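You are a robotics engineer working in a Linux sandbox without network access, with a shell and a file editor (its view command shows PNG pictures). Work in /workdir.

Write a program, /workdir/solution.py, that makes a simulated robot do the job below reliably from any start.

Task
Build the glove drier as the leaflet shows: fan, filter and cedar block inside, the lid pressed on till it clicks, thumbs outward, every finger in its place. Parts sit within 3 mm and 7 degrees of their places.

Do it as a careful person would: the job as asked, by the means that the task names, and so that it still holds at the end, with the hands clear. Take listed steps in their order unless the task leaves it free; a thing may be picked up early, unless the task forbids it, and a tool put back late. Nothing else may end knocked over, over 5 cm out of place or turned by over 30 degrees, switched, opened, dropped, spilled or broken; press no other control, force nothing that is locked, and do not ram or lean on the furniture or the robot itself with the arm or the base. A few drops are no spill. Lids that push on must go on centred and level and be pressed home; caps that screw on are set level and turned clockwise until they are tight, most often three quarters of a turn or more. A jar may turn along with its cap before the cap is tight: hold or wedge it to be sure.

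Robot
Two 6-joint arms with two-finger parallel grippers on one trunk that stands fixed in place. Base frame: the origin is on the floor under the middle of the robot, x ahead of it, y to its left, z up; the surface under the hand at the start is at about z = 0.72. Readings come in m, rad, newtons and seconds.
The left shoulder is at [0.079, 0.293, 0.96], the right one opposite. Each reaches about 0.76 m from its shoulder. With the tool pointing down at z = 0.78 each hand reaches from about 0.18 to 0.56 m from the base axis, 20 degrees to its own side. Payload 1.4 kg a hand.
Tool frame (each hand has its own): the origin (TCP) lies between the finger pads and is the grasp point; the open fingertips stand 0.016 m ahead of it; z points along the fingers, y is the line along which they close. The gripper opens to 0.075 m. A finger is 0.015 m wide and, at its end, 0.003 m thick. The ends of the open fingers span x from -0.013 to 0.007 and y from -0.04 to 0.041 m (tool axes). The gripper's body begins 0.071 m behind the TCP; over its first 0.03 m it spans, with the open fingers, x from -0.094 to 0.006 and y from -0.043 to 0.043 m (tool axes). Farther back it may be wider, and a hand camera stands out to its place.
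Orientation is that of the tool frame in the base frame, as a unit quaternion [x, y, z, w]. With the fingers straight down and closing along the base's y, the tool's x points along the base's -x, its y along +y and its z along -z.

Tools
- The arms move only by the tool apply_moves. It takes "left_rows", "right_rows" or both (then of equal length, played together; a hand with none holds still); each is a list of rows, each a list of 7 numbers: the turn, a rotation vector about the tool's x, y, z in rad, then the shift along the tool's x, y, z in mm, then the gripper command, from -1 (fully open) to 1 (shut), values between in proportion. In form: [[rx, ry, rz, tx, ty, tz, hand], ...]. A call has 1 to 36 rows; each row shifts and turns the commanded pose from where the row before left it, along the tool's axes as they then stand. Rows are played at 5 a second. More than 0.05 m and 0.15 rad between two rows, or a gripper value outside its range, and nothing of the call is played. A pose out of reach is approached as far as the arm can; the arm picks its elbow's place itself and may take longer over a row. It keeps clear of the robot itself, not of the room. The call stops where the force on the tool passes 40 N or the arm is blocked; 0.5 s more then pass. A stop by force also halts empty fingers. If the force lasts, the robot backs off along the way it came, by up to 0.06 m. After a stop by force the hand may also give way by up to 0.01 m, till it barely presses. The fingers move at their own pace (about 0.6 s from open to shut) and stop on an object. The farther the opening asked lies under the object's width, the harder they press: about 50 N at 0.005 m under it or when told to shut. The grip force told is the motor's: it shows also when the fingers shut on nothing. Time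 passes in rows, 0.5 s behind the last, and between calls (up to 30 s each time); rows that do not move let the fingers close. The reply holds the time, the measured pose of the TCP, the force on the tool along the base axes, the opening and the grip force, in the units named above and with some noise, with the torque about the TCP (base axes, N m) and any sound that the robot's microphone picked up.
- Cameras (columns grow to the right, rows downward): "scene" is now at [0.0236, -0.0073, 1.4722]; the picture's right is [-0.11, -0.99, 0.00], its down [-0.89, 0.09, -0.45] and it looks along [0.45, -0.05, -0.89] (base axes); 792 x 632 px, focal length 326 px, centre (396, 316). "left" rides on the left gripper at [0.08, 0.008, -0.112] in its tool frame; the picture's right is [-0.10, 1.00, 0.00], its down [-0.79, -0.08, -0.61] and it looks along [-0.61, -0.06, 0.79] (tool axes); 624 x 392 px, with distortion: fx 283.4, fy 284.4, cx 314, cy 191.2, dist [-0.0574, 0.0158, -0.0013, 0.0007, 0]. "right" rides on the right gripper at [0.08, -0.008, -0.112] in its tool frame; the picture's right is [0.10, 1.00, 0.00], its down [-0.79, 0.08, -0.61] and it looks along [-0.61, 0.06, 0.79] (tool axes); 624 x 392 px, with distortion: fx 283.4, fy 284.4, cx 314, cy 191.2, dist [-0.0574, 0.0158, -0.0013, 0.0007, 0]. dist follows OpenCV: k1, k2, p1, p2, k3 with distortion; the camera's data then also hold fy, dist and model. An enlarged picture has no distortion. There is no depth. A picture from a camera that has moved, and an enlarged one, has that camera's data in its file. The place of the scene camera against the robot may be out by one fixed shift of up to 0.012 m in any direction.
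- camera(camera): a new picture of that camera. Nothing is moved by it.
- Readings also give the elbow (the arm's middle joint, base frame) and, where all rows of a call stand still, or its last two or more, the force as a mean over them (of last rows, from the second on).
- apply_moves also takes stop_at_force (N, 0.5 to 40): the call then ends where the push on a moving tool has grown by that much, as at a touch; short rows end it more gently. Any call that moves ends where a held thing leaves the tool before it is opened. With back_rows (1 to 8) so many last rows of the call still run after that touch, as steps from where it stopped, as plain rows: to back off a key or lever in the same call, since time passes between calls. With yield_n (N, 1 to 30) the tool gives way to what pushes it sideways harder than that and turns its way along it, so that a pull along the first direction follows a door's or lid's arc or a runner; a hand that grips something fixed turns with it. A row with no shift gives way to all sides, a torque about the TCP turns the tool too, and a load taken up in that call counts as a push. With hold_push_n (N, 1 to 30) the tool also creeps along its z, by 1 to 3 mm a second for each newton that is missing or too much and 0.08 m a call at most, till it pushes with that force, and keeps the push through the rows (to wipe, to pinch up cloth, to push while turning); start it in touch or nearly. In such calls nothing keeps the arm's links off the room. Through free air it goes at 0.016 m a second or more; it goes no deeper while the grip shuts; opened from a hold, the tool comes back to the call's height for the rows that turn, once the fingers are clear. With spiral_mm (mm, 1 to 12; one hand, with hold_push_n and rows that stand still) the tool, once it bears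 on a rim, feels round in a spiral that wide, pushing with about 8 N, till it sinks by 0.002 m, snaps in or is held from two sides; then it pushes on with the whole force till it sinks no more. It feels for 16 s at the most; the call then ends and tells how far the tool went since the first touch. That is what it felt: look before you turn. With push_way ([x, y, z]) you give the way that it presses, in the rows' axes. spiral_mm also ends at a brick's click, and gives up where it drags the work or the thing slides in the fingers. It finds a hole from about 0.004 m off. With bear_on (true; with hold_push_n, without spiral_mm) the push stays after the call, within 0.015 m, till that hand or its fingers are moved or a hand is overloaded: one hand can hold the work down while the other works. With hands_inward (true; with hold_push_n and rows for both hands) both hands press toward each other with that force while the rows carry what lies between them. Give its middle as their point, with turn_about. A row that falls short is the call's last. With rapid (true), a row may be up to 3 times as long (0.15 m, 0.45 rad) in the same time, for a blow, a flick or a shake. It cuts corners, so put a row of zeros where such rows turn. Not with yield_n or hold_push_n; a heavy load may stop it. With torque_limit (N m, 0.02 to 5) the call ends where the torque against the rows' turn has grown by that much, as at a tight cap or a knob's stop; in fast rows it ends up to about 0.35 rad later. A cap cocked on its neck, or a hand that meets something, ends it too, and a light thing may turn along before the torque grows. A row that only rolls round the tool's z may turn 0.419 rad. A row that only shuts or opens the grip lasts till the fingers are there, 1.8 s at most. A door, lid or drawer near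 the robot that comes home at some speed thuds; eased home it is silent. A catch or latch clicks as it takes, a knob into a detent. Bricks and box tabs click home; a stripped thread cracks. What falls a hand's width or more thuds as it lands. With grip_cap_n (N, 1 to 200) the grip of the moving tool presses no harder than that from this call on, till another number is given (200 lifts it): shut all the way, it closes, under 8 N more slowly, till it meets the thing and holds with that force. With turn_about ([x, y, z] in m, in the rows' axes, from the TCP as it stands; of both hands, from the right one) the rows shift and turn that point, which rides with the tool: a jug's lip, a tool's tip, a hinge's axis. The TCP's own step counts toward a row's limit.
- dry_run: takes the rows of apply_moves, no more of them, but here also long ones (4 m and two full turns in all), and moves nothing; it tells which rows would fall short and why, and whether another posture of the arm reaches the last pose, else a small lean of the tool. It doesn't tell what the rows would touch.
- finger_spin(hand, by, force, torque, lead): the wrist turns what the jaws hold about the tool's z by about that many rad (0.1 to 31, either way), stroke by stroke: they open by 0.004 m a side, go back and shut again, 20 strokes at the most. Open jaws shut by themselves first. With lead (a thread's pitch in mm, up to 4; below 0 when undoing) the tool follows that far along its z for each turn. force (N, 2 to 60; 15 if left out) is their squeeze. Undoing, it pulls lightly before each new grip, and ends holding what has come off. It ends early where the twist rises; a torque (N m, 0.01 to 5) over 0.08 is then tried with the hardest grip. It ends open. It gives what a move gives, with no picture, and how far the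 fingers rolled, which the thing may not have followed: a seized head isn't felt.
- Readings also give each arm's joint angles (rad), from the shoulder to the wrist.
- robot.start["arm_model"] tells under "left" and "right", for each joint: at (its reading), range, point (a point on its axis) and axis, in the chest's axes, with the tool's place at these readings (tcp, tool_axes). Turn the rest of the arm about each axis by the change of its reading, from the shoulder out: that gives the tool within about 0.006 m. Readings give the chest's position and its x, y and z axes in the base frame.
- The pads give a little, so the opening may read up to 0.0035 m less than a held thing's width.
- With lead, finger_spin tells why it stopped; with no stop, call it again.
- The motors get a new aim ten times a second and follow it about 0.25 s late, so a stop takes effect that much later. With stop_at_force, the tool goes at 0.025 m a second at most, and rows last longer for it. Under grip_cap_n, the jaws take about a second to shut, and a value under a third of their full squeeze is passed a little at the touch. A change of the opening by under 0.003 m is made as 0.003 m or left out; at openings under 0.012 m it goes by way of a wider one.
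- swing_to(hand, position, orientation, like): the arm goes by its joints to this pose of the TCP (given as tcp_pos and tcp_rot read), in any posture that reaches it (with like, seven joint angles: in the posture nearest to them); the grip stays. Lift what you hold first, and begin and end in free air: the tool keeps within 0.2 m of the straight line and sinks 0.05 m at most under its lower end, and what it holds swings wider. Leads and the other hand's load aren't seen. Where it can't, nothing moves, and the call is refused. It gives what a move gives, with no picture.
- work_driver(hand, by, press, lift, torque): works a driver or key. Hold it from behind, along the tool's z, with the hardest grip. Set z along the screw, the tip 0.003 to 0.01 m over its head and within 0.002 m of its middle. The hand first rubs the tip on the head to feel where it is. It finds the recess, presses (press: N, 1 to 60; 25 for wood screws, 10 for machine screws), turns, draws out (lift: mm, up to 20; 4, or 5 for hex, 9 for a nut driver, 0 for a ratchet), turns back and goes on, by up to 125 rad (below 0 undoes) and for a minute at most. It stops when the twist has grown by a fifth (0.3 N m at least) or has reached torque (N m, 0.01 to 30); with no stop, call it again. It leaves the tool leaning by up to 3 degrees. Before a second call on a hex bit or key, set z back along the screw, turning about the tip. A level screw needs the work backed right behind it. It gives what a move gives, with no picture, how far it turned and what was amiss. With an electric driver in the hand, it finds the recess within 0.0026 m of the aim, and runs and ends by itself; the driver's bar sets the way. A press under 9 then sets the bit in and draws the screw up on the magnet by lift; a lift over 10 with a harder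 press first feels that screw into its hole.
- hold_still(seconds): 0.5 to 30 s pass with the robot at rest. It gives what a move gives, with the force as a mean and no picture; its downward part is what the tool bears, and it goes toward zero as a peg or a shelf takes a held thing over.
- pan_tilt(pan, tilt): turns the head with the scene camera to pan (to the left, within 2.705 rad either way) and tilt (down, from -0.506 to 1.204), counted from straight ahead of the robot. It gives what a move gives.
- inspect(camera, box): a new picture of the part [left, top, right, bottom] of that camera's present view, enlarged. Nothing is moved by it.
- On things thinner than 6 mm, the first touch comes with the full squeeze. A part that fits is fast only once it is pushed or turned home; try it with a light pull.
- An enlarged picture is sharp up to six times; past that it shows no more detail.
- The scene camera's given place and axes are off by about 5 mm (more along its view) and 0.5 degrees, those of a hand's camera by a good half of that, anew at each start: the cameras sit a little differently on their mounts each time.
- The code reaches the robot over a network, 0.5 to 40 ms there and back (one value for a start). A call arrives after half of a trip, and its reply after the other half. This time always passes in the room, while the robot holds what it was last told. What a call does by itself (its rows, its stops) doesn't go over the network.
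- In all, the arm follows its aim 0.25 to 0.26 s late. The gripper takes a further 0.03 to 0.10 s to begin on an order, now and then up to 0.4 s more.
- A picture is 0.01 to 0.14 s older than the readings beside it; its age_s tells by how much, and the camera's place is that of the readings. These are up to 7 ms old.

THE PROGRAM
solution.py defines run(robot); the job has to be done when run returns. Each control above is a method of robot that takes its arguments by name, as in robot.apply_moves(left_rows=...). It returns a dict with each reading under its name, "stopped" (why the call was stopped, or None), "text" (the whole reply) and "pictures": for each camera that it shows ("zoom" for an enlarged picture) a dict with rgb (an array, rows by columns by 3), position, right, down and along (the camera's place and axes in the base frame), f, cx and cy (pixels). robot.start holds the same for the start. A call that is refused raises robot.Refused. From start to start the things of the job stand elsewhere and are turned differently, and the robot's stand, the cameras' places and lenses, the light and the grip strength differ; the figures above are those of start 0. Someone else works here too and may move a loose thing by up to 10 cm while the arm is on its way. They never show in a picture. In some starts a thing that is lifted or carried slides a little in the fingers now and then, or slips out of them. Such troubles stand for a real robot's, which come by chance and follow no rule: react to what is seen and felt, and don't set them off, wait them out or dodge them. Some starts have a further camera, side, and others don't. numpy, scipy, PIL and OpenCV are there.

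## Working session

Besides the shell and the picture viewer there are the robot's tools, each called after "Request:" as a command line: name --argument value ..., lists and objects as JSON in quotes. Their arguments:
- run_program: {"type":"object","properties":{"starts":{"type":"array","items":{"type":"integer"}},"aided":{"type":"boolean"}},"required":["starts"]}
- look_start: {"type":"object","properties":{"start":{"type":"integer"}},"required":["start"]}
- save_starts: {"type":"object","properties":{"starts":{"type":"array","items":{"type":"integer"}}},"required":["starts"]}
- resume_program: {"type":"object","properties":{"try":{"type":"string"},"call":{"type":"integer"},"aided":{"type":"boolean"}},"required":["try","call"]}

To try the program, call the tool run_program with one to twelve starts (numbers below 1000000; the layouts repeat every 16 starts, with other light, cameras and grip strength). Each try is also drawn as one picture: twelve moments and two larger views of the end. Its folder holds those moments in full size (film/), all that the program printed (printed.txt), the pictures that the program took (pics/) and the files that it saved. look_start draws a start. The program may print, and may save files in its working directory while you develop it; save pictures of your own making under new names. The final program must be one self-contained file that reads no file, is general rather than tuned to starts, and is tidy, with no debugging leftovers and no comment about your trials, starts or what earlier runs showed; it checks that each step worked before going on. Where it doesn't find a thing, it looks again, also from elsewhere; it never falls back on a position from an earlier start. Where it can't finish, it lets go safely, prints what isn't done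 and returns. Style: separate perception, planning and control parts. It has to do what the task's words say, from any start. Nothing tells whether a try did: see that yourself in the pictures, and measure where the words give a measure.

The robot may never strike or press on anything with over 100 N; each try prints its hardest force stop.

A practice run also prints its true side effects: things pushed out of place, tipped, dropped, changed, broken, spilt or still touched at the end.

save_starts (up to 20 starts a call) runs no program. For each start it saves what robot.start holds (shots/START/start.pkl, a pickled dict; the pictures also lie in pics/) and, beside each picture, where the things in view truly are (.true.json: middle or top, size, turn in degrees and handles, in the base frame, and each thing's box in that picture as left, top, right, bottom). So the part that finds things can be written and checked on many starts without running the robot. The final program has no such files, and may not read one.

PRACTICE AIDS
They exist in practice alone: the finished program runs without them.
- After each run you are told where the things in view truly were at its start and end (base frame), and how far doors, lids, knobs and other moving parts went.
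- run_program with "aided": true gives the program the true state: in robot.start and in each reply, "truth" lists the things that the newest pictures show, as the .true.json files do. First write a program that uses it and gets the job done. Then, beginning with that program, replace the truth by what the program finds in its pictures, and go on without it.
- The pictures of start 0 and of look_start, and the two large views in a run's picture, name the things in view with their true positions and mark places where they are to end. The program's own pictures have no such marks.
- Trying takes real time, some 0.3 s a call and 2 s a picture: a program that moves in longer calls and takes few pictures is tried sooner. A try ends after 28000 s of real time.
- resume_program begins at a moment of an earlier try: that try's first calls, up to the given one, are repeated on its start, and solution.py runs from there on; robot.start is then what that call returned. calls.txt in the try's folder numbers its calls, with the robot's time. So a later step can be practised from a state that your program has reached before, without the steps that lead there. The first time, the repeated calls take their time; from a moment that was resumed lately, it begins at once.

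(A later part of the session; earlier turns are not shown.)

```bash
cd /workdir; cat src/f_planning.py
```

```text
# ======================================================================================
# Planning: grasps, regrasps and paths
# ======================================================================================

def hand_points():
    """Points over the fingers and the gripper's body, which finger each rides on, and the berth each needs."""
    points, rides = [np.r_[GRIPPER.skin(15 * MM), CAMERA_MOUNT.skin(12 * MM)]], [0]
    for side, finger in zip((1, -1), FINGERS):
        fine, coarse = finger.skin(3 * MM), finger.skin(8 * MM)
        points.append(np.r_[fine[fine[:, 2] > -15 * MM], coarse[coarse[:, 2] <= -15 * MM]])
        rides.append(side)
    rides, points = np.repeat(rides, [len(p) for p in points]), np.vstack(points)
    return points, rides, .055 * (12 * MM - points[:, 2])


HAND_POINTS, HAND_RIDES, HAND_BERTH = hand_points()
EXTREMES = np.unique((HAND_POINTS @ np.r_[box(1, .3, (.2, 3)), box(1, 1, (-1, .3)), box(.2, 1, (.1, 1))].T).argmax(0))
HAND_EXTREMES, EXTREME_RIDES = np.c_[HAND_POINTS[EXTREMES], np.ones(len(EXTREMES))], HAND_RIDES[EXTREMES]
LIMB_BALLS = [(1, np.linspace((0, 0, .16), (0, 0, UPPER_ARM), 3), .06),
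              (2, np.linspace((0, 0, .03), (FOREARM[0], 0, FOREARM[1]), 7), .055),
              (3, np.linspace((0, 0, 0), (0, 0, -WRIST), 3), .05),
              (3, np.linspace((.03, 0, -.02), (.06, 0, -WRIST), 3), .048)]


def hand_at(opening):
    return HAND_POINTS + np.outer(HAND_RIDES, Y) * opening / 2


class Obstacles:
    """Bodies to keep clear of, as a flat list of solids."""

    def __init__(self, bodies):
        self.planes, corners = [], []
        for body in bodies:
            T = body.T
            for solid in body.shape.bulk:
                self.planes.append(solid.planes @ inv(T))
                corners.append(carry(T, solid.corners))
        self.low, self.high = np.array([c.min(0) for c in corners]), np.array([c.max(0) for c in corners])

    def gaps(self, points, berth, enough):
        """The room that points of shape (poses, n, 3) have beyond their berth, for each pose, up to `enough`."""
        berth = np.broadcast_to(berth, points.shape[:2]).ravel()
        flat, gaps = points.reshape(-1, 3), np.full(len(berth), enough)
        low, high = flat - (berth + enough)[:, None], flat + (berth + enough)[:, None]
        for k in np.flatnonzero(((self.low < high.max(0)) & (self.high > low.min(0))).all(1)):
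            near = np.flatnonzero(low[:, 2] < self.high[k, 2])
            near = near[((low[near] < self.high[k]) & (high[near] > self.low[k])).all(1)]
            depth = (flat[near] @ self.planes[k][:, :3].T + self.planes[k][:, 3]).max(1)
            gaps[near] = np.minimum(gaps[near], depth - berth[near])
        return gaps.reshape(points.shape[:2]).min(1)

    def arm_gaps(self, arm, q, opening, enough, load=None):
        """The room left round an arm, and the points of its `load` in the tool's axes, at postures (n, 6)."""
        def placed(T, points):
            return points @ T[:, :3, :3].transpose(0, 2, 1) + T[:, None, :3, 3]

        frames = arm.model.frames(q)
        sets = [(frames[link], balls, radius) for link, balls, radius in LIMB_BALLS]
        sets.append((frames[6], hand_at(opening), HAND_BERTH))
        if load is not None:
            sets.append((frames[6], load, 0.))
        return np.min([self.gaps(placed(T, points), berth, enough) for T, points, berth in sets], 0)


def backed_off(tool, way, distance):
    """Tool poses moved back along the fingers (way 0) or straight up (way 1)."""
    T = tool.copy()
    T[..., :3, 3] += (Z if way else -tool[..., :3, 2]) * distance
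    return T


def likeness(tools, other):
    """1 for poses that are the same as another, falling to 0 at about 40 mm or 30 degrees from it."""
    return np.maximum(1 - norm(tools[..., :3, 3] - other[:3, 3]) / .04 - norm(norm(tools[..., :3, :3] - other[:3, :3])) / .8, 0)


def near_trunk(arm, q):
    """Whether, at any of these postures, the robot may refuse to bring its hand so close to itself."""
    return q[:, 2].max() > 2.3 or Obstacles([Frame(shape=TRUNK)]).arm_gaps(arm, q, OPEN, .1).min() < 40 * MM


def posture_costs(arm, q, care):
    """For postures (2, n, 6) at work and lifted: a joint near its end, a stretched or folded elbow and a reach across cost more."""
    room, stretch = joint_room(q).min(0), np.maximum(1.5 - q[..., 2].min(0), 0)
    cost = 2 * (np.maximum(.3 - room, 0) / .25) ** 2 + care * (stretch / .4) ** 2 + 2 * np.maximum(q[0, ..., 2] - 2.3, 0)
    return np.where(room > .05, cost + (np.maximum(-q[0, ..., 0] * arm.side - .9, 0) / .2) ** 2, np.inf)


class Visit:
    """How an arm holds a part at one place, and how it comes and goes there with open fingers.

    The tool comes in turned from the grasp by `skew`, and the part is left to settle between the shutting
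    fingers. The `blockers` are loose parts that have to be taken out of its way first.
    """

    STAND_OFF = 45 * MM

    def __init__(self, arm, symmetry, grasp, opening, way, skew=np.eye(4), blockers=()):
        self.arm, self.symmetry, self.grasp, self.opening, self.way = arm, symmetry, grasp, opening, way
        self.skew, self.blockers, self.allowed = skew, blockers, False


class Station:
    """A pose at which a part is taken up or set down, with a cost for each arm, symmetry and grasp.

    The costs start from the postures and from what has failed before; `examine` adds what the obstacles have to say.
    """

    SKEWS = [(0, 0), (10, 0), (-10, 0), (0, 14), (0, -14), (12, 15), (12, -15), (-12, 15), (-12, -15)]

    def __init__(self, planner, T, rise, push=0., toll=0., askew=False, easy_lean=50 * DEG):
        self.kind, self.grasps, self.arms, self.obstacles = planner.kind, planner.grasps, planner.arms, planner.obstacles
        self.T, self.rise, self.visits, self.movable, self.symmetries = T, rise, {}, planner.movable, planner.symmetries
        self.itself = Obstacles([Frame(T, None, self.kind.shape)])
        angles = np.array(self.SKEWS if askew else self.SKEWS[:1]) * DEG
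        self.skews = np.array([shift(0, 0, 8 * MM) @ pose(rot([x, 0, z])) @ shift(0, 0, -8 * MM) for x, z in angles])
        tools = (T @ self.symmetries)[:, None, None] @ planner.holds @ self.skews[:, None]
        self.tools = tools.reshape(-1, len(self.grasps), 4, 4)
        lean = np.arccos(np.clip(-self.tools[..., 2, 2], -1, 1))
        lever = norm((self.tools[..., :3, 3] - self.tools[..., :3, :3] @ (.044, 0, .22) - T[:3, 3])[..., :2])
        cost = (lean / easy_lean) ** 2 + (lever / .1) ** 2 * push / 28 + toll + [grasp.cost / 2 for grasp in self.grasps]
        cost += np.tile(norm(angles) / (4 * DEG), len(self.symmetries))[:, None] * (1 + planner.widths / .1)
        clear = self._roughly_clear(planner)
        self.costs = np.full((len(self.arms), *cost.shape), np.inf)
        for costs, arm in zip(self.costs, self.arms):
            costs[clear] = cost[clear] + self._reach_costs(arm, self.tools[clear], 1 if push else .5)
        self.best = self.costs.min(1)

    def _roughly_clear(self, planner):
        """At which of the tool's poses the outermost points of the hand meet nothing."""
        hand = self.tools @ HAND_EXTREMES.T + self.tools[..., 1:2] * np.outer(planner.widths / 2, EXTREME_RIDES)[:, None]
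        hand = hand[..., :3, :].swapaxes(-1, -2)
        clear = hand[..., 2].min(-1) > planner.world.mat.T[2, 3] - MAT_THICKNESS
        if clear.any():
            clear[clear] = self.obstacles.gaps(hand[clear], HAND_BERTH[EXTREMES], MM) > 0
        return clear

    def _reach_costs(self, arm, tools, care):
        q = np.array([arm.model.readings(backed_off(tools, 1, height)) for height in (0, self.rise)])
        return posture_costs(arm, q, care) + 1.5 * sum(likeness(tools, failed) for failed in arm.failures)

    def examine(self, a, g):
        """The visit for this arm and grasp; None if looking at it has changed its cost."""
        s = self.costs[a, :, g].argmin()
        if (a, s, g) not in self.visits:
            self.costs[a, s, g] += self._find_visit(a, s, g)
        elif self._allowed(self.visits[a, s, g], self.tools[s, g]):
            return self.visits[a, s, g]
        else:
            self.costs[a, s, g] = np.inf
            self.costs[a] += .5 * likeness(self.tools, self.tools[s, g])
        self.best[a] = self.costs[a].min(0)
        return None

    def best_visit(self, most=np.inf):
        """The cheapest visit that stands examination, if that costs less than `most`."""
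        while self.best.min() < most:
            visit = self.examine(*np.unravel_index(self.best.argmin(), self.best.shape))
            if visit:
                return visit
        return None

    def _find_visit(self, a, s, g):
        """Choose the way in and the opening of the fingers; gives the cost of the room and the view that they leave."""
        arm, grasp, tool = self.arms[a], self.grasps[g], self.tools[s, g]
        ample, least = 6 * MM, np.inf
        lifted = arm.model.readings(np.array([backed_off(tool, 1, self.rise * k) for k in (0, .5, 1)]))
        spare = self.obstacles.arm_gaps(arm, lifted, grasp.width, ample).min()
        for way, play in itertools.product((0, 1), (9 * MM, 5 * MM, 2.5 * MM)) if spare > 0 else ():
            handicap, opening = .15 * way + (9 * MM - play) * 60, min(grasp.width + 2 * play, OPEN)
            if handicap >= least:
                continue
            q = arm.model.readings(np.array([backed_off(tool, way, Visit.STAND_OFF * k) for k in (0, .2, .45, .7, 1)]))
            if joint_room(q).min() > .03 and self.itself.arm_gaps(arm, q, opening, ample).min() > -1 * MM:
                gap = min(spare, self.obstacles.arm_gaps(arm, q, opening, ample).min())
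                blockers = [part for part, bulk in self.movable.items()
                            if gap > 0 and bulk.arm_gaps(arm, np.r_[q, lifted], opening, ample).min() < MM]
                cost = handicap + 2 * (1 - gap / ample) ** 2 + 2 * REGRASP_TOLL * len(blockers)
                cost += self._blindness(arm, backed_off(tool, way, 28 * MM)) if gap > 0 else np.inf
                if cost < least:
                    least, (symmetry, skew) = cost, divmod(s, len(self.skews))
                    self.visits[a, s, g] = Visit(arm, self.symmetries[symmetry], grasp, opening, way, self.skews[skew], blockers)
        return least

    def _blindness(self, arm, tool):
        """A cost for other things hiding the part from the hand's camera, and for that looking too flat or too steeply."""
        eye, shape = tool @ arm.eye.local, self.kind.shape
        targets = carry(self.T, shape.centre + box(1, 1, 1) * (shape.high - shape.low) * .35)
        rays = np.linspace(eye[:3, 3], targets, 30, axis=1)[:, 2:-2]
        hidden = (self.obstacles.gaps(rays, 0., MM) < 0).mean()
        slant, askance = angle_between(eye[:3, 2], -Z) / DEG, np.arccos(abs(eye[:3, 2] @ self.T[:3, 2])) / DEG
        return 5 * hidden ** 3 + (max(slant - 50, 0) / 25) ** 2 + (max(32 - askance, 0) / 30) ** 2 * self.kind.round

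    def _allowed(self, visit, tool):
        """Ask the robot, once, whether it will come this close to its own body."""
        if not visit.allowed:
            arm, poses = visit.arm, [tool, backed_off(tool, visit.way, visit.STAND_OFF), backed_off(tool, 1, self.rise)]
            visit.allowed = all(arm.allows(nudged(arm, q, (-9 * MM, 0, -3 * MM))[None])
                                for q in arm.model.readings(np.array(poses)) if near_trunk(arm, q[None]))
        return visit.allowed


REGRASP_TOLL = 3.


def cheapest_chain(best, stopovers):
    """The cost and the links (station, hold, station) of the best way from station 0 to station 1.

    `best` has the cost of each hold, that is of each arm with each grasp, at each station.
    """
    holding, sources, history, totals = best[0], np.zeros(best.shape[1], int), [], []
    for count in range(max(stopovers) + 1):
        arrival = holding + best
        history.append((sources, arrival.argmin(1)))
        totals.append(arrival[1].min() if count in stopovers else np.inf)
        departure = arrival.min(1)[:, None] + REGRASP_TOLL + best
        departure[:2] = np.inf
        holding, sources = departure.min(0), departure.argmin(0)
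    links, station = [], 1
    for sources, holds in history[np.argmin(totals)::-1]:
        links.insert(0, (sources[holds[station]], holds[station], station))
        station = links[0][0]
    return min(totals), links


def cheapest_route(stations, stopovers, most=np.inf):
    """The cost and the first leg (visit, next station, visit there) of the best way from station 0 to station 1."""
    best, shape = np.array([station.best.ravel() for station in stations]), stations[0].best.shape
    while True:
        cost, links = cheapest_chain(best, stopovers)
        if cost >= most:
            return np.inf, None
        visits = []
        for source, hold, target in links:
            for n in (source, target):
                visits.append(stations[n].examine(*np.unravel_index(hold, shape)))
                best[n] = stations[n].best.ravel()
        if all(visits):
            return cost, (visits[0], stations[links[0][2]], visits[1])


def free_spots(world, part, count=5, shun=()):
    """Places on the mat, well apart and away from the parts to `shun`, with the most room round them."""
    spots = carry(world.mat.T, grid((.16, .02), (.38, .02), 0, 0, 0, 0)[:, :3] + (-.06, 0, 0))
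    spots = spots[np.abs(carry(inv(world.mat.T), spots)[:, 0] + .06) < .17 - part.shape.reach]
    spots = spots[spots[:, 0] > .28]
    things = [body for body in world.in_the_way(but=part) if body not in (world.mat, world.table)]
    room = Obstacles(things).gaps(spots[:, None] + np.outer([8, 50, 150], Z) * MM, 0., .12)
    fittings = np.vstack([s.corners for s in world.mat.shape.solids[2:]])
    room = np.minimum(room, norm(spots[:, None] - carry(world.mat.T, fittings)).min(1) + 15 * MM)
    room -= np.abs(spots[:, 0] - .33) * .1
    for other in shun:
        room[norm(spots - other.middle) < .19 + part.shape.reach] = 0
    chosen = []
    while len(chosen) < count and room.max() > min(part.shape.reach, 24 * MM):
        chosen.append(spots[room.argmax()])
        room[norm(spots - chosen[-1]) < .09] = 0
    return chosen


class Planner:
    """Ways to move one part with some arms and grasps, counting on the `movable` parts being taken out of the way.

    A leg is (the visit that takes it up, the pose on the mat where it is set down or None for its seat, the visit there).
    `ghosts` are further bodies to keep clear of.
    """

    def __init__(self, world, part, arms, grasps, movable=(), ghosts=()):
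        self.world, self.part, self.kind, self.arms, self.grasps = world, part, part.kind, arms, grasps
        self.holds, self.widths = np.array([grasp.T for grasp in grasps]), np.array([grasp.width for grasp in grasps])
        self.movable, self.symmetries = {other: Obstacles([other]) for other in movable}, part.kind.symmetries
        self.obstacles = Obstacles([body for body in world.in_the_way(but=part) if body not in movable] + list(ghosts))

    def start(self):
        return Station(self, self.part.T, 25 * MM, askew=self.grasps is self.kind.all_grasps)

    def _stopovers(self, shun=()):
        """Poses on the mat at which the part may be set down to be taken up another way."""
        kind, stations = self.kind, []
        for spot, up in itertools.product(free_spots(self.world, self.part, shun=shun), kind.ups):
            upright = up[2] == 1
            for yaw in np.arange(0, 2 * np.pi / (len(kind.symmetries) if upright else 1), 30 * DEG):
                T = kind.resting(up, yaw, spot)
                skin = carry(moved(T, 3 * MM * Z), kind.shape.skin(5 * MM))
                if self.obstacles.gaps(skin[None], np.minimum(8 * MM, skin[:, 2] - spot[2] - MM), MM)[0] > 0:
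                    stations.append(Station(self, T, 20 * MM, toll=0 if upright else 1))
        return stations

    def _goal(self, seat):
        easy_lean = (14 if self.kind is FILTER else 50) * DEG
        return Station(self, seat.T, self.kind.sinks + 15 * MM, self.kind.push, easy_lean=easy_lean)

    def transfer(self, seat, shun=()):
        """The cost of getting the part into a seat, and the first leg of that.

        With parts to `shun`, the first leg only takes it to a place on the mat away from these.
        """
        ends = [self.start(), self._goal(seat)]
        cost, leg = (np.inf, None) if shun else cheapest_route(ends, [0], REGRASP_TOLL + 3)
        if not leg and all(station.best_visit() for station in ends):
            cost, leg = cheapest_route(ends + self._stopovers(shun), range(bool(shun), 4))
        return cost, leg and (leg[0], None if leg[1] is ends[1] else leg[1].T, leg[2])

    def release(self, seat=None):
        """The rest of a leg for a part that is held: into the seat if that can be, else onto the mat."""
        visit = seat and self._goal(seat).best_visit(6)
        if visit:
            return None, visit
        back = [Station(self, self.part.origin, 20 * MM)] if self.kind.large and self.part.origin is not None else []
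        stations = [station for station in self._stopovers() + back if station.best_visit(20)]
        if not stations:
            raise Trouble(f"there is nowhere to put the {self.part.name} as it is held")
        station = min(stations, key=lambda station: station.best.min())
        return station.T, station.best_visit()


def pinches(part):
    """Rough grasps from all round, wherever a part as it lies has two sides that face away from each other.

    The sides may stand at an angle to the pads; the part then turns as the fingers shut.
    """
    cell, pad, nearby, grasps = 1.5 * MM, np.ones((8, 10)), np.ones((5, 5)), []
    skin, half = carry(part.T, part.shape.skin(cell)) - part.middle, int(part.shape.reach / cell) + 8
    for bearing, slant, lean in itertools.product(np.arange(0, 360, 15), (0, 12, -12), leans(60, 10)):
        R = rot(Z * bearing * DEG) @ rot(X * slant * DEG) @ rot(Y * lean * DEG) @ DOWNWARD
        points, sides = skin @ R, np.full((2, 2 * half, 2 * half), -1, np.float32)
        for side, sign in zip(sides, (1, -1)):
            np.maximum.at(side, tuple((points[:, ::2] / cell + half).astype(int).T), sign * points[:, 1])
        left, right = (cv2.dilate(side, pad) for side in sides)
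        width, middle = left + right, (left - right) / 2
        slope = (cv2.dilate(middle, nearby) - cv2.erode(middle, nearby)) / (4 * cell)
        firm = (cv2.dilate(width, nearby) < width + 2 * MM) & (cv2.erode(width, nearby) > np.maximum(.6 * width, 3 * MM))
        cells = np.argwhere(firm & (slope < 1.9) & (width < OPEN - 7 * MM))
        width, slope = width[tuple(cells.T)], slope[tuple(cells.T)]
        tcps = np.insert((cells - half) * cell, 1, middle[tuple(cells.T)], 1) - 8 * MM * Z
        above = tcps @ R[2] + (FINGERTIP * MM @ R[2]).min() - abs(R[2, 1]) * width / 2 > skin[:, 2].min() + 1.2 * MM
        strips = np.where(above, np.round(tcps[:, 0] / part.shape.reach * 2.5), np.nan)
        for strip in np.unique(strips[above]):
            within = np.flatnonzero(strips == strip)
            for k in {within[pick(tcps[within] @ R[2])] for pick in (np.argmin, np.argmax)}:
                cost = 4 * slope[k] + abs(strip) + abs(slant) / 6 + (tcps[k] - tcps[within].mean(0)) @ R[2] / .02
                grasps.append(Grasp(inv(part.T) @ pose(R, part.middle + R @ tcps[k]), float(width[k]), cost, rough=True))
    return grasps


def plan_pinch(world, part, arms):
    """A visit that gets some hold on a part which none of its own grasps can take up, if there is one."""
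    planner = Planner(world, part, arms, pinches(part))
    planner.symmetries = planner.symmetries[:1]
    return planner.start().best_visit()


def plan_view(world, arms, spot, beside, ghosts, sought=None):
    """An arm and a posture from which its camera sees a spot well, from another side than the points `beside` do.

    `ghosts` are further bodies to keep clear of. The part `sought` is what is thought to be there.
    """
    ways = np.array([rot(Z * bearing) @ rot(Y * slant) @ Z for bearing in np.arange(0, 360, 20) * DEG
                     for slant in np.array([8, 22, 36, 50, 62]) * DEG])
    obstacles, others, choices = Obstacles(world.in_the_way() + ghosts), Obstacles(world.in_the_way(but=sought)), []
    targets = sought.skin() if sought else spot + grid((.02, .01), (.02, .01), 0, 0, 0, 0)[:, :3]
    targets = targets[::len(targets) // 25 + 1]
    lines = targets[:, None] + ways[:, None, None] * np.arange(4, 200, 4)[:, None] * MM
    hidden = (others.gaps(lines.reshape(-1, *lines.shape[2:]), -MM, MM) < 0).reshape(len(ways), -1).mean(1)
    parallax = np.arccos(np.clip((ways @ unit(beside - spot).T).max(1), -1, 1))
    costs = np.maximum(40 * DEG - parallax, 0) * 3 + 3 * np.abs(.87 - ways[:, 2]) + 4 * hidden
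    eyes = np.array([pose(aligning(Z, -way) @ rot(Z * roll) @ rot(-X * 14 * DEG), spot + way * distance) for way in ways
                     for distance in (.24, .3) for roll in np.arange(0, 360, 30) * DEG])
    costs = np.repeat(np.where(hidden < .8, costs, np.inf), len(eyes) // len(ways))
    for arm in arms:
        postures = arm.model.readings(eyes @ inv(arm.eye.local))
        room = joint_room(postures)
        choices += [(costs[k] + max(.3 - room[k], 0) * 2, arm, postures[k]) for k in np.flatnonzero((room > .06) & (costs < 9))]
    for _, arm, q in sorted(choices, key=lambda choice: choice[0]):
        if arm.model.pose(q)[2, 3] > world.mat.T[2, 3] + .11 and obstacles.arm_gaps(arm, q[None], OPEN, .03)[0] > .02:
            if not near_trunk(arm, q[None]) or arm.allows(q[None]):
                return arm, q
    raise Trouble("no hand can look there")


def nudged(arm, q, by):
    """A posture near q that moves the tool by about that much, keeping its attitude as far as it can."""
    goal, weight = moved(tool_pose(q, arm.side), by), np.r_[1, 1, 1, .08, .08, .08]
    for _ in range(8):
        T = tool_pose(q, arm.side)
        miss = np.r_[goal[:3, 3] - T[:3, 3], rotvec(goal[:3, :3] @ T[:3, :3].T)] * weight
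        J = jacobian(q, arm.side) * weight[:, None]
        q = q + np.linalg.solve(J.T @ J + .002 * np.eye(6), J.T @ miss)
        q = np.clip(q, JOINT_RANGE[:, 0] + [.1, .1, .6, .1, .3, .1], JOINT_RANGE[:, 1] - [.1, .1, .2, .1, .3, .1])
    return q


def timed(arm, corners, speed=1.):
    """One posture for each row along a chain of postures, with a soft start and stop."""
    dense = np.vstack([np.linspace(a, b, 12, endpoint=False) for a, b in zip(corners, corners[1:])] + [corners[-1]])
    tools = tool_pose(dense, arm.side)
    swing = norm(np.diff(tools[:, :3, :3], axis=0).reshape(-1, 9)) / np.sqrt(2)
    effort = np.max([np.abs(np.diff(dense, axis=0)).max(1) / .11, norm(np.diff(tools[:, :3, 3], axis=0)) / .035,
                     swing / .11], 0)
    clock = np.r_[0, np.cumsum(effort / speed + 1e-9)]
    ticks = np.linspace(0, clock[-1], int(clock[-1]) + 2)
    rows = np.array([np.interp(ticks, clock, joint) for joint in dense.T]).T
    rows = np.vstack([rows[:1], rows, rows[-1:], rows[-1:]])
    return (rows[:-2] + rows[1:-1] + rows[2:]) / 3


def plan_path(arm, goal, obstacles, opening, load=None):
    """Postures, one for each row, that take the arm to the goal posture well clear of everything."""
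    start, ample = arm.q, 22 * MM
    ends = arm.model.pose(np.array([start, goal]))[:, :3, 3]
    end_gaps = obstacles.arm_gaps(arm, np.array([start, goal]), opening, ample, load)

    def chains():
        yield [start, goal]
        for rise, inward in itertools.product((.0, .03, .06, .1, .15, .2), (0, .07)):
            top = max(ends[:, 2].min() + rise, min(ends[:, 2].max(), ends[:, 2].min() + .08) + rise / 2)
            yield [start] + [nudged(arm, q, (-inward * (p[0] > .3), 0, max(top - p[2], rise / 3)))
                             for q, p in zip((start, goal), ends)] + [goal]
        for rise in (.04, .12):
            up, over = (nudged(arm, q, (0, 0, rise)) for q in (start, goal))
            for bent in (up, over, arm.rest):
                yield [start, up, np.r_[start[0], bent[1:]], np.r_[goal[0], bent[1:]], over, goal]
        random = np.random.default_rng(0)
        for _ in range(60):
            yield [start] + [nudged(arm, q, random.normal((0, 0, .08), .06))
                             for q in (start, (start + goal) / 2, goal)] + [goal]

    least, best = np.inf, None
    for tries, chain in enumerate(chains()):
        path = timed(arm, chain)
        dense = np.linspace(np.vstack([start, path[:-1]]), path, 2, endpoint=False, axis=1).reshape(-1, 6)
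        away = norm(arm.model.pose(dense)[:, None, :3, 3] - ends)
        wanted = np.minimum((end_gaps - 2 * MM + .25 * away).min(1), ample)
        gaps = obstacles.arm_gaps(arm, dense, opening, ample, load)
        lack = (wanted - gaps).max() if (gaps > np.minimum(wanted, 2 * MM)).all() else np.inf
        if lack < least and (not near_trunk(arm, path) or arm.allows(path[::-len(path) // 30][::-1])):
            least, best = lack, path
        if least < (1 if tries < 13 else 8) * MM:
            break
    if best is None:
        raise Trouble(f"no clear way for the {arm.name} arm")
    return best
```

```bash
cd /workdir; cat src/h2_handling.py; cat src/h3_job.py
```

```text
# ======================================================================================
# The job: taking parts up and putting them in their places
# ======================================================================================

def strayed(part, grasp):
    """Whether a held part sits in the fingers so differently from a grasp that plans for it no longer hold."""
    off = twist(grasp.T, inv(part.local))
    return norm(off[:3]) > 3.5 * MM or norm(off[3:]) > 6 * DEG


def check_hold(arm):
    if arm.width < 3 * MM:
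        raise Trouble(f"the {arm.held.name} has left the fingers")


def take_hold(place, part, visit):
    """Shut the fingers on a part, after making sure from close by where it is."""
    arm, grasp, world = visit.arm, visit.grasp, place.world
    part.T = part.T @ visit.symmetry
    planned, arm.opening = part.T, visit.opening

    def tool_at(distance):
        return backed_off(part.T @ grasp.T @ visit.skew, visit.way, distance)

    def see(**leeway):
        before = part.T
        share, count = look(world, arm, corners_of(part), [world.loose_prior(part, **leeway)], place.head)[part]
        if share < .4 or count < 12:
            part.T, part.doubtful = before, True
            raise Trouble(f"the {part.name} isn't seen where it was")
        if norm(twist(planned, part.T) / np.repeat([8 * MM, 12 * DEG], 3)) > 1:
            raise Trouble(f"the {part.name} stands otherwise than was thought")

    place.travel(arm, arm.posture_for(tool_at(visit.STAND_OFF)))
    see()
    arm.glide(tool_at(28 * MM))
    arm.settle(tool_at(28 * MM), np.zeros(3), 2 * MM, 2 * DEG, height=5 * MM, tries=3)
    see(place=1 * MM, angle=1.5 * DEG)
    arm.glide(tool_at(1 * MM), 6 * MM)
    arm.settle(tool_at(0), np.zeros(3), 1.2 * MM, 1.2 * DEG)
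    miss = twist(tool_at(0), arm.tool.T)
    if norm(miss[:3]) > 6 * MM:
        raise Trouble(f"the hand stays {norm(miss[:3]) / MM:.0f} mm short of the {part.name}")
    arm.set_grip(0, part.kind.squeeze)
    if not (4 * MM < arm.width if grasp.rough else -4.5 * MM < arm.width - grasp.width < 2.5 * MM):
        width, part.doubtful = arm.width, True
        arm.set_grip(visit.opening)
        raise Trouble(f"the fingers shut to {width / MM:.0f} mm on the {part.name}")
    off = twist(tool_at(0), arm.tool.T) * [1, 0, 1, 0, 1, 0]
    part.origin = part.T if world.lies_flat(part) else part.origin
    part.parent, part.local, arm.held, arm.heard = arm.tool, inv(twisted(grasp.T, off)), part, ""


def lift(place, arm):
    """Raise the held part till it is clear of what stands round it."""
    tools = np.array([moved(arm.tool.T, height * MM * Z) for height in (25, 45, 65)])
    q = arm.model.readings(tools)
    gaps = place.obstacles(arm).arm_gaps(arm, np.nan_to_num(q), arm.width, 5 * MM, arm.load())
    arm.glide(tools[np.where(joint_room(q) > 0, gaps, -1).argmax()], 6 * MM)
    check_hold(arm)


def see_load(place, arm, loose=1.):
    """See how the held part sits in the fingers."""
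    check_hold(arm)
    look(place.world, arm, corners_of(arm.held), [in_hand_prior(arm, loose)], place.head)


def abandon(place, arm):
    """Let go of the held part just above a free spot of the mat, without tilting it if that can be."""
    points, spots = np.r_[arm.load(), hand_at(arm.width + 15 * MM)], free_spots(place.world, arm.held)
    middle, hover = carry(arm.held.local, arm.held.shape.centre), 20 * MM
    others = Obstacles([part for part in place.world.parts if part is not arm.held])
    for attitude in (arm.tool.T[:3, :3], DOWNWARD) if spots else ():
        turned = [rot(Z * yaw) @ attitude for yaw in np.arange(0, 360, 20) * DEG]
        height = 3 * MM - (points @ attitude[2]).min()
        tools = np.array([pose(R, spot - R @ middle * [1, 1, 0] + height * Z) for spot in spots for R in turned])
        q = arm.model.readings(np.array([tools, backed_off(tools, 1, hover)]))
        gaps = np.minimum(*[obstacles.arm_gaps(arm, postures, OPEN, 15 * MM, arm.load())
                            for obstacles, postures in zip((others, place.obstacles(arm)), np.nan_to_num(q))])
        costs = posture_costs(arm, q, .5) + (1 - gaps / (15 * MM)) * 5
        if costs.min() < 4:
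            place.travel(arm, q[1, costs.argmin()])
            arm.glide(tools[costs.argmin()], 3 * MM, False)
            return place.forget_load(arm)
    raise Trouble("there is no room on the mat")


def let_go(visit):
    arm = visit.arm
    arm.held.hang_from(None)
    arm.held = None
    arm.set_grip(min(visit.opening, visit.grasp.width + 10 * MM))
    arm.glide(backed_off(arm.tool.T, visit.way, visit.STAND_OFF), 6 * MM)


class Placing:
    """Setting a held part down at the pose T on the mat."""

    def __init__(self, place, visit, T):
        self.place, self.visit, self.arm, self.part, self._T = place, visit, visit.arm, visit.arm.held, T
        self.kind, self.hover = self.part.kind, 20 * MM

    @property
    def T(self):
        return self._T

    def tool_at(self, gap, yaw=0.):
        """The tool's pose when the part is that far above its place, and turned by that much."""
        T = pose(rot(Z * yaw) @ self.T[:3, :3], self.T[:3, 3] + gap * Z)
        return T @ self.visit.symmetry @ inv(self.part.local)

    def see(self, loose):
        see_load(self.place, self.arm, loose)

    def approach(self):
        self.place.travel(self.arm, self.arm.posture_for(self.tool_at(self.hover)))
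        self.see(1.)

    def finish(self):
        arm, part = self.arm, self.part
        arm.glide(self.tool_at(5 * MM), 4 * MM)
        arm.settle(self.tool_at(3 * MM), part.local[:3, 3], 3 * MM, .8 * DEG)
        arm.glide(self.tool_at(-1.5 * MM), 2 * MM, False)
        let_go(self.visit)
        self.place.world.put_down(part, part.middle + Z)
        look(self.place.world, arm, corners_of(part), [self.place.world.loose_prior(part)], self.place.head)


class Fitting(Placing):
    """Putting a held part into its seat and pressing it home."""

    def __init__(self, place, visit, seat):
        super().__init__(place, visit, None)
        self.seat, self.hover, self.misses = seat, self.kind.sinks + 15 * MM, 0

    @property
    def T(self):
        return self.seat.T

    @property
    def gap(self):
        return self.seat.misfit(self.part)[1]

    def see(self, loose):
        """Look at the part and at what it goes onto; the latter has to be where it is thought to be."""
        check_hold(self.arm)
        priors = [in_hand_prior(self.arm, loose)] + drier_priors(self.seat.holder)
        focus = np.vstack([corners_of(self.part), carry(self.T, box(.02, .02, (-.005, .02)))])
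        found = look(self.place.world, self.arm, focus, priors, self.place.head)
        shares, counts = np.array([found[part] for part in found if part.hangs_from(self.seat.base)]).T
        if shares @ counts < .4 * counts.sum():
            raise Trouble("the drier isn't seen where it was")

    def line_up(self, yaw=0.):
        """Stand just above the seat's mouth, so that lowering leads into it."""
        arm, mouth, point = self.arm, self.kind.sinks, self.part.local[:3, 3]
        arm.glide(self.tool_at(mouth + 7 * MM, yaw), 3 * MM)
        arm.settle(self.tool_at(mouth, yaw), point, 1 * MM, .8 * DEG, 6 * MM, 3 * MM, 5)
        self.see(.4)
        arm.settle(self.tool_at(mouth, yaw), point, .8 * MM, .8 * DEG, 6 * MM, 3 * MM, 8)

    def enter(self):
        """Lower the part through the seat's mouth, feeling for that if it bears on the rim; tells whether it is in.

        Feeling about on the very top of a peg may tip the palm, so a finger that stands there is first aimed anew.
        """
        arm, mouth = self.arm, self.kind.sinks
        self.line_up()
        arm.lower(self.gap - mouth + 3 * MM)
        arm.lower(4 * MM)
        may_feel = self.kind.push or self.misses or self.gap < mouth - .4 * MM
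        if may_feel and self.gap > mouth - 3.5 * MM and self.seat.misfit(self.part)[0] < 3 * MM:
            arm.push(-Z, np.clip(self.kind.push, 2, 10), 3, spiral_mm=4 if self.kind.push else 3)
        self.see(.6)
        aside, gap, angle = self.seat.misfit(self.part)
        return aside < 3.5 * MM and gap < mouth - 2.5 * MM and angle < 7 * DEG

    def press(self):
        """Push the part home, the harder the more often that has been tried."""
        force = self.kind.forces[min(self.seat.presses, len(self.kind.forces) - 1)]
        self.seat.presses += 1
        self.arm.glide(self.tool_at(min(self.gap, 1 * MM)), 3 * MM, False)
        if force:
            self.push(force)

    def push(self, force):
        if force > 10:
            self.arm.bear(-Z * force, self.T[:3, 3])
        self.arm.push(-Z, force, 10)

    def finish(self):
        while not (self.seat.guides(self.part) or self.enter()):
            self.misses += 1
            self.arm.glide(moved(self.arm.tool.T, (self.hover - self.gap) * Z), 4 * MM)
            self.see(2.)
            if strayed(self.part, self.visit.grasp):
                raise Trouble(f"the {self.seat.name} has shifted in the fingers")
            if self.misses == 4:
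                raise Trouble(f"the {self.seat.name} doesn't enter its seat")
        self.press()
        self.part.T = self.T @ shift(0, 0, max(self.gap, 0)) @ self.visit.symmetry
        let_go(self.visit)
        self.check()
        self.seat.fill(self.part)

    def check(self):
        """With the hand clear, make sure that the part sits in its seat; if it isn't seen there, find out how it stands.

        It may have stayed as it was let go, or have dropped the rest of the way.
        """
        part, seat, best = self.part, self.seat, 0
        part.T = left = part.T @ inv(self.visit.symmetry)
        part.hang_from(seat.holder.part)
        for start, leeway, swing, least in ((left, .3, .4, .55), (seat.T, .3, .4, .55), (left, 3, 2, .4)):
            before, part.T = part.local, start
            priors = [Prior(part, np.array([leeway, leeway, 2]) * MM, swing * DEG, pivot=np.zeros(3))]
            share, _ = look(self.place.world, self.arm, corners_of(part), priors + drier_priors(seat.holder), self.place.head)[part]
            if share < best - .03:
                part.local = before
            best = max(share, best)
            if best > least and seat.holds(part):
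                return
        part.hang_from(None)
        part.doubtful = best < .5
        raise Trouble(f"the {seat.name} doesn't sit right")


class Closing(Fitting):
    """The lid has to be heard to click. While it hovers, its shadow makes the base's edges misleading."""

    def see(self, loose):
        check_hold(self.arm)
        priors = [in_hand_prior(self.arm, loose)]
        look(self.place.world, self.arm, corners_of(self.part), priors, self.place.head, self.seat.base)

    def push(self, force):
        for _ in range(3):
            super().push(force)
            if self.clicked():
                break

    def clicked(self):
        self.seat.clicked |= "snap" in self.arm.heard or "click" in self.arm.heard
        return self.seat.clicked

    def check(self):
        super().check()
        if not self.clicked() and (self.gap > .7 * MM or self.seat.presses < 3):
            self.part.hang_from(None)
            raise Trouble("the lid hasn't clicked")


class Slotting(Fitting):
    """The filter has next to no play, neither between the base's walls nor between the ribs further down."""

    RIBS = 27.3 * MM

    def enter(self):
        """Go in between the walls askew, turn straight so that they centre the filter, and rock it into the slots."""
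        arm, point = self.arm, self.part.local[:3, 3]
        askew = max((22 * DEG, -22 * DEG), key=lambda yaw: joint_room(arm.model.readings(self.tool_at(self.hover, yaw))))
        self.line_up(askew)
        for yaw in (askew, askew * .45):
            arm.glide(self.tool_at(self.RIBS + 5.5 * MM, yaw), 3 * MM)
            arm.settle(self.tool_at(self.RIBS + 5.5 * MM, yaw), point, 1 * MM, .8 * DEG, height=1 * MM)
        arm.glide(self.tool_at(self.RIBS + 5.5 * MM), 3 * MM, False)
        self.see(.6)
        arm.settle(self.tool_at(self.RIBS), point, 1 * MM, .6 * DEG, 3.5 * MM, 1.5 * MM, 4)
        arm.lower(self.gap - self.RIBS + 1 * MM)
        for swing in np.array([2, -3, 3, -4, 4, -3]) * DEG:
            arm.rock(Z, point, swing, yaw_of(self.tool_at(0) @ inv(arm.tool.T)))
            arm.lower(1.5 * MM, 1)
            self.see(1.)
            if self.gap < self.RIBS - 2.5 * MM and self.seat.misfit(self.part)[2] < 1.5 * DEG:
                return True
        return False


def fitting(place, visit, seat):
    return {LID: Closing, FILTER: Slotting}.get(seat.kind, Fitting)(place, visit, seat)
# ======================================================================================
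# The job: the leaflet, step by step
# ======================================================================================

class Builder:
    MOST_SETBACKS, MOST_GOES = 8, 20

    def __init__(self, robot):
        self.foundation, self.steps = leaflet_steps()
        self.place = Workplace(robot, [seat.kind for seat in [self.foundation] + self.steps])
        self.world, self.arms = self.place.world, self.place.arms
        self.errands, self.setbacks = 6, []
        self.mishaps = (Trouble, robot.Refused, ValueError, LookupError, cv2.error)   # an odd picture may upset a computation

    def left_to_do(self):
        return [seat for seat in self.steps if seat.part is None]

    def open_seats(self):
        return [seat for seat in self.left_to_do() if seat.holder.part]

    def loose_parts(self):
        return [part for part in self.world.parts if not part.hangs_from(self.foundation.part)]

    def attempt(self, task, action, *arguments):
        """Tells whether an action went well. If not, the hands are freed; too many setbacks at one task end the job."""
        if self.setbacks.count(task) >= self.MOST_SETBACKS:
            raise Trouble(f"too many setbacks ({task})")
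        try:
            action(*arguments)
        except self.mishaps as trouble:
            note(f"{task}: {trouble}")
            self.setbacks.append(task)
            self.free_hands()
            return False
        return True

    def build(self):
        while self.foundation.part is None:
            if self.attempt("getting ready", self.place.get_ready):
                self.foundation.part = self.world.all_of(BASE)[0]
        self.carry_on()

    def carry_on(self):
        """Take stock and work on the leaflet's next open step, till none is left."""
        goes = []
        while True:
            if not self.attempt("taking stock", self.take_stock):
                continue
            if not self.left_to_do():
                return
            seat = self.left_to_do()[0]
            goes.append(seat)
            if goes.count(seat) > self.MOST_GOES:
                raise Trouble(f"the {seat.name} couldn't be fitted")
            self.attempt(seat.name, self.work_on, seat)

    def take_stock(self):
        """Check that everything, fitted or loose, is still where it was, and find again what isn't."""
        holders = [seat for seat in dict.fromkeys(step.holder for step in self.steps) if seat.part]
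        gone = self.place.survey(holders, self.open_seats())
        for part in gone:
            note(f"the {part.name} isn't where it was")
        for seat in self.steps:
            if seat.part in gone:
                seat.part = None
        self.place.find_missing(self.open_seats())
        while self.refill():
            self.place.find_missing(self.open_seats())

    def refill(self):
        """Count a part as fitted that is found to sit right in a seat into which it was pressed; tells whether there is one."""
        for seat, part in itertools.product(self.open_seats(), self.loose_parts()):
            if (seat.clicked if seat.kind is LID else seat.presses) and seat.holds(part) and not part.doubtful:
                seat.fill(part)
                return True
        return False

    def choose(self, seat):
        """The loose part that is best moved next on the way to filling a seat, and the leg that moves it."""
        errand = self.errands > 0 and self.fetch_early()
        self.errands = self.errands - 1 if errand else 0
        errand = errand or self.clear_drier(seat.kind)
        if errand:
            return errand
        parts = [part for part in self.loose_parts() if part.kind is seat.kind]
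        if not parts:
            self.place.search_anew()
            raise Trouble("it can't be found")
        parts.sort(key=lambda part: -part.middle[1] - seat.guides(part))
        cost, chosen, leg = np.inf, None, None
        for grasps, part in itertools.product((seat.kind.grasps, seat.kind.all_grasps), parts):
            if cost > (REGRASP_TOLL + 3 if grasps is seat.kind.grasps else 3 * REGRASP_TOLL):
                its_cost, its_leg = Planner(self.world, part, self.arms, grasps).transfer(seat)
                if its_cost < cost:
                    cost, chosen, leg = its_cost, part, its_leg
        return (chosen, leg) if leg else self.make_room(parts[:1]) or self.rescue(parts)

    def aside(self, part, shun):
        """A leg that takes a part to a handier place on the mat, away from the parts to `shun`."""
        seat = next(seat for seat in self.left_to_do() if seat.kind is part.kind)
        return Planner(self.world, part, self.arms, part.kind.all_grasps).transfer(seat, shun)[1]

    def hardship(self, part, ghosts=()):
        """The cost of the easiest way to take a part up."""
        start = Planner(self.world, part, self.arms, part.kind.all_grasps, ghosts=ghosts).start()
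        return start.best.min() if start.best_visit() else np.inf

    def fetch_early(self):
        """A part that will be hard to get at once the drier has grown before it, and a leg that fetches it now."""
        ghosts = [Frame(seat.T, None, seat.kind.shape) for seat in self.left_to_do()]
        base = self.foundation.part
        for part in self.loose_parts():
            if part.middle[0] > base.middle[0] and not any(seat.kind is part.kind for seat in self.steps[:4]):
                later = self.hardship(part, ghosts)
                leg = later > 4.5 and self.hardship(part) + 2 < later and self.aside(part, [base])
                if leg:
                    return part, leg
        return None

    def clear_drier(self, due):
        """The topmost part that lies loose in or on the drier though another kind is due, and a leg that takes it away."""
        base = self.foundation.part
        for part in sorted(self.loose_parts(), key=lambda part: -part.middle[2]):
            if part.kind is not due and (np.abs(carry(inv(base.T), part.middle)[:2]) < base.shape.high[:2]).all():
                leg = self.aside(part, [base])
                if leg:
                    return part, leg
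        return None

    def make_room(self, blocked):
        """A part that stands in the way of the last of the `blocked` ones, and a leg that takes it aside, if any."""
        part = blocked[-1]
        movable = [other for other in self.loose_parts() if other not in blocked and not other.kind.large
                   and norm(other.middle - part.middle) < .19 + other.shape.reach]
        visit = Planner(self.world, part, self.arms, part.kind.all_grasps, movable).start().best_visit()
        if not visit or not visit.blockers or len(blocked) > 3:
            return None
        for other in visit.blockers:
            leg = self.aside(other, blocked)
            if leg:
                return other, leg
        return self.make_room(blocked + visit.blockers[:1])

    def rescue(self, parts):
        """One of the parts that none of their own grasps will move, and a leg that gets it onto the open mat anyhow."""
        for part in parts:
            visit = plan_pinch(self.world, part, self.arms)
            if visit:
                return part, (visit, None, None)
        raise Trouble(f"no hand can get at the {parts[0].name}")

    def work_on(self, seat):
        """Take a part to a seat, or to a place from which it can be taken there."""
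        part, (visit, stop, next_visit) = self.choose(seat)
        arm = visit.arm
        attempted = part.T @ visit.symmetry @ visit.grasp.T @ visit.skew
        try:
            take_hold(self.place, part, visit)
            if visit.grasp.rough:
                lift(self.place, arm)
                abandon(self.place, arm)
                return arm.back_away()
            if seat.guides(part) and (seat.presses < len(part.kind.forces) or part.kind is LID):
                visit.symmetry = seat.symmetry_of(part)
                return fitting(self.place, visit, seat).finish()
            lift(self.place, arm)
            see_load(self.place, arm)
            placing = self.approach(next_visit, seat if stop is None else None, stop)
            attempted = placing.tool_at(0)
            placing.finish()
        except Trouble:
            arm.failures.append(attempted)
            raise

    def approach(self, visit, seat, stop):
        """Bring the held part over its seat or its stop; where it slides in the fingers, plan anew."""
        arm, part = visit.arm, visit.arm.held
        for _ in range(4):
            if strayed(part, visit.grasp):
                stop, visit = Planner(self.world, part, [arm], [arm.grasp()]).release(seat)
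            placing = fitting(self.place, visit, seat) if stop is None else Placing(self.place, visit, stop)
            placing.approach()
            if not strayed(part, visit.grasp):
                return placing
        raise Trouble(f"the {part.name} keeps sliding in the fingers")

    def free_hands(self):
        """After trouble: set down what is still held, in a rougher way each time that fails, and back away."""
        for arm in self.arms:
            for set_down in (self.set_down, abandon, abandon, Workplace.forget_load):
                try:
                    if arm.held:
                        arm.set_grip(0, arm.held.kind.squeeze)
                        (set_down if arm.width > 3 * MM else Workplace.forget_load)(self.place, arm)
                    arm.back_away()
                    break
                except self.mishaps as trouble:
                    note(f"freeing the {arm.name} hand: {trouble}")

    def set_down(self, place, arm):
        """Leave the held part in a seat that it is well into, or else stand it on the mat."""
        part = arm.held
        seats = [seat for seat in self.open_seats() if seat.kind is part.kind]
        if any(seat.misfit(part)[0] < 6 * MM and seat.misfit(part)[1] < .6 * part.kind.sinks for seat in seats):
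            return let_go(Visit(arm, None, arm.grasp(), OPEN, 0))
        lift(place, arm)
        see_load(place, arm)
        stop, visit = Planner(self.world, part, [arm], [arm.grasp()]).release()
        self.approach(visit, None, stop).finish()


def run(robot):
    builder = Builder(robot)
    try:
        builder.build()
    except builder.mishaps as trouble:
        note(f"giving up: {trouble}")
        builder.free_hands()
    left = builder.left_to_do()
    note("not done: " + ", ".join(seat.name for seat in left) if left else "the glove drier is built")
```

```bash
cd /workdir; cat dev/ed.py; grep -n "def fill" -A12 src/b_models.py; grep -n "allows" -r src dev/*.py; cat dev/mk.sh; cat dev/sm.sh; cat dev/ds.sh; cat dev/oor.py
```

```text
import glob
def path(f): return f if '/' in f else glob.glob(f'/workdir/src/{f}_*.py')[0]
def sub(f,a,b,n=1):
    f=path(f); s=open(f).read(); assert a in s,(f,a); open(f,'w').write(s.replace(a,b,n))
def between(f,a,b,new):
    "replace from marker a up to (not including) marker b"
    f=path(f); s=open(f).read(); i=s.index(a); j=s.index(b,i) if b else len(s); open(f,'w').write(s[:i]+new+s[j:])
288:    def fill(self, part):
289-        part.hang_from(self.holder.part)
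290-        part.T, self.part = blend(self.T, part.T @ inv(self.symmetry_of(part)), .3), part
291-
292-
293-def leaflet_steps():
294-    """The base's seat, and the other seats in the leaflet's order; a hand's fingers go in shortest first."""
295-    base = Seat("base", BASE)
296-    lid = Seat("lid", LID, base, (0, 0, 47))
297-    steps = [Seat("cedar block", CEDAR, base, (0, 88, 8)), Seat("filter", FILTER, base, (0, -80, 8)),
298-             Seat("fan", FAN, base, (0, 0, 12.2)), lid]
299-    wrists = {"left": Seat("left wrist tube", WRIST_TUBE, lid, (0, 72, 4)),
300-              "right": Seat("right wrist tube", WRIST_TUBE, lid, (0, -72, 4), np.pi)}
src/f_planning.py:199:            visit.allowed = all(arm.allows(nudged(arm, q, (-9 * MM, 0, -3 * MM))[None])
src/f_planning.py:377:            if not near_trunk(arm, q[None]) or arm.allows(q[None]):
src/f_planning.py:437:        if lack < least and (not near_trunk(arm, path) or arm.allows(path[::-len(path) // 30][::-1])):
src/g_control.py:84:    def allows(self, postures):
dev/p2.py:7:def allows(arm,q): return Obstacles([Frame(shape=TRUNK)]).arm_gaps(arm,q,.04,.1).min()>-.003
dev/p2.py:8:Arm.allows=allows
#!/bin/bash
# dev solution: mk.sh "resume=...,stop=..."
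printf "import sys; sys.path.insert(0,'/workdir/dev')\nfrom shim import *\ndef run(robot): main(robot,$1)\n" > /workdir/solution.py
#!/bin/bash
# short summary of runs: sm.sh 026 [width of trouble lines]
for d in /workdir/runs/$1_start*; do echo "$(basename $d): done $(tail -1 $d/ck.txt | cut -d' ' -f1) spirals $(grep -c spiral $d/log.txt) stops $(grep -c STOP $d/log.txt) closer $(grep -c '  closer' $d/log.txt) $(grep END $d/log.txt | cut -c1-32)"; grep -E '^!!|Error' $d/log.txt | cut -c3-${2:-110} | head -${3:-14}; done
#!/bin/bash
# drop summary: ds.sh RUN [width]
for r in /workdir/runs/$1*; do echo "## ${r##*/}"; grep -h 'DROP\|TRUE\|  over\|closer\|!!\|END' $r/log.txt | grep -v 'injected' | sed 's/ e-t.*//; s/ finger//g; s/ tube//g; s/stopped in row [0-9]* ([a-z]* hand): //; s/; the commanded.*//; s/\.[0-9]\([] ]\)/\1/g' | uniq | cut -c1-${2:-110}; done
# replies with "out of reach" or a stop, with the dry runs before: oor.py RUN...
import sys,pickle,re,glob
for d in sorted(sum((glob.glob(f'/workdir/runs/{a}') for a in sys.argv[1:]),[])):
    L=pickle.load(open(d+'/log.pkl','rb'))
    for i,(n,k,r) in enumerate(L):
        if n=='apply_moves' and ('out of reach' in r['text'] or 'blocked' in (r['stopped'] or '')) and 'hold_push_n' not in k:
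            h='left' if 'left_rows' in k else 'right'; t=[l for l in r['text'].split('\n') if 'reach' in l or 'blocked' in l]
            pre=L[i-1]; print(d[-12:],i,r['clock'],h,len(k[h+'_rows']),r[h+'_tcp_pos'],r[h+'_joint angles'],'|',' '.join(t)[:170],'| dry:',pre[2]['text'][:40] if pre[0]=='dry_run' else '-')
```

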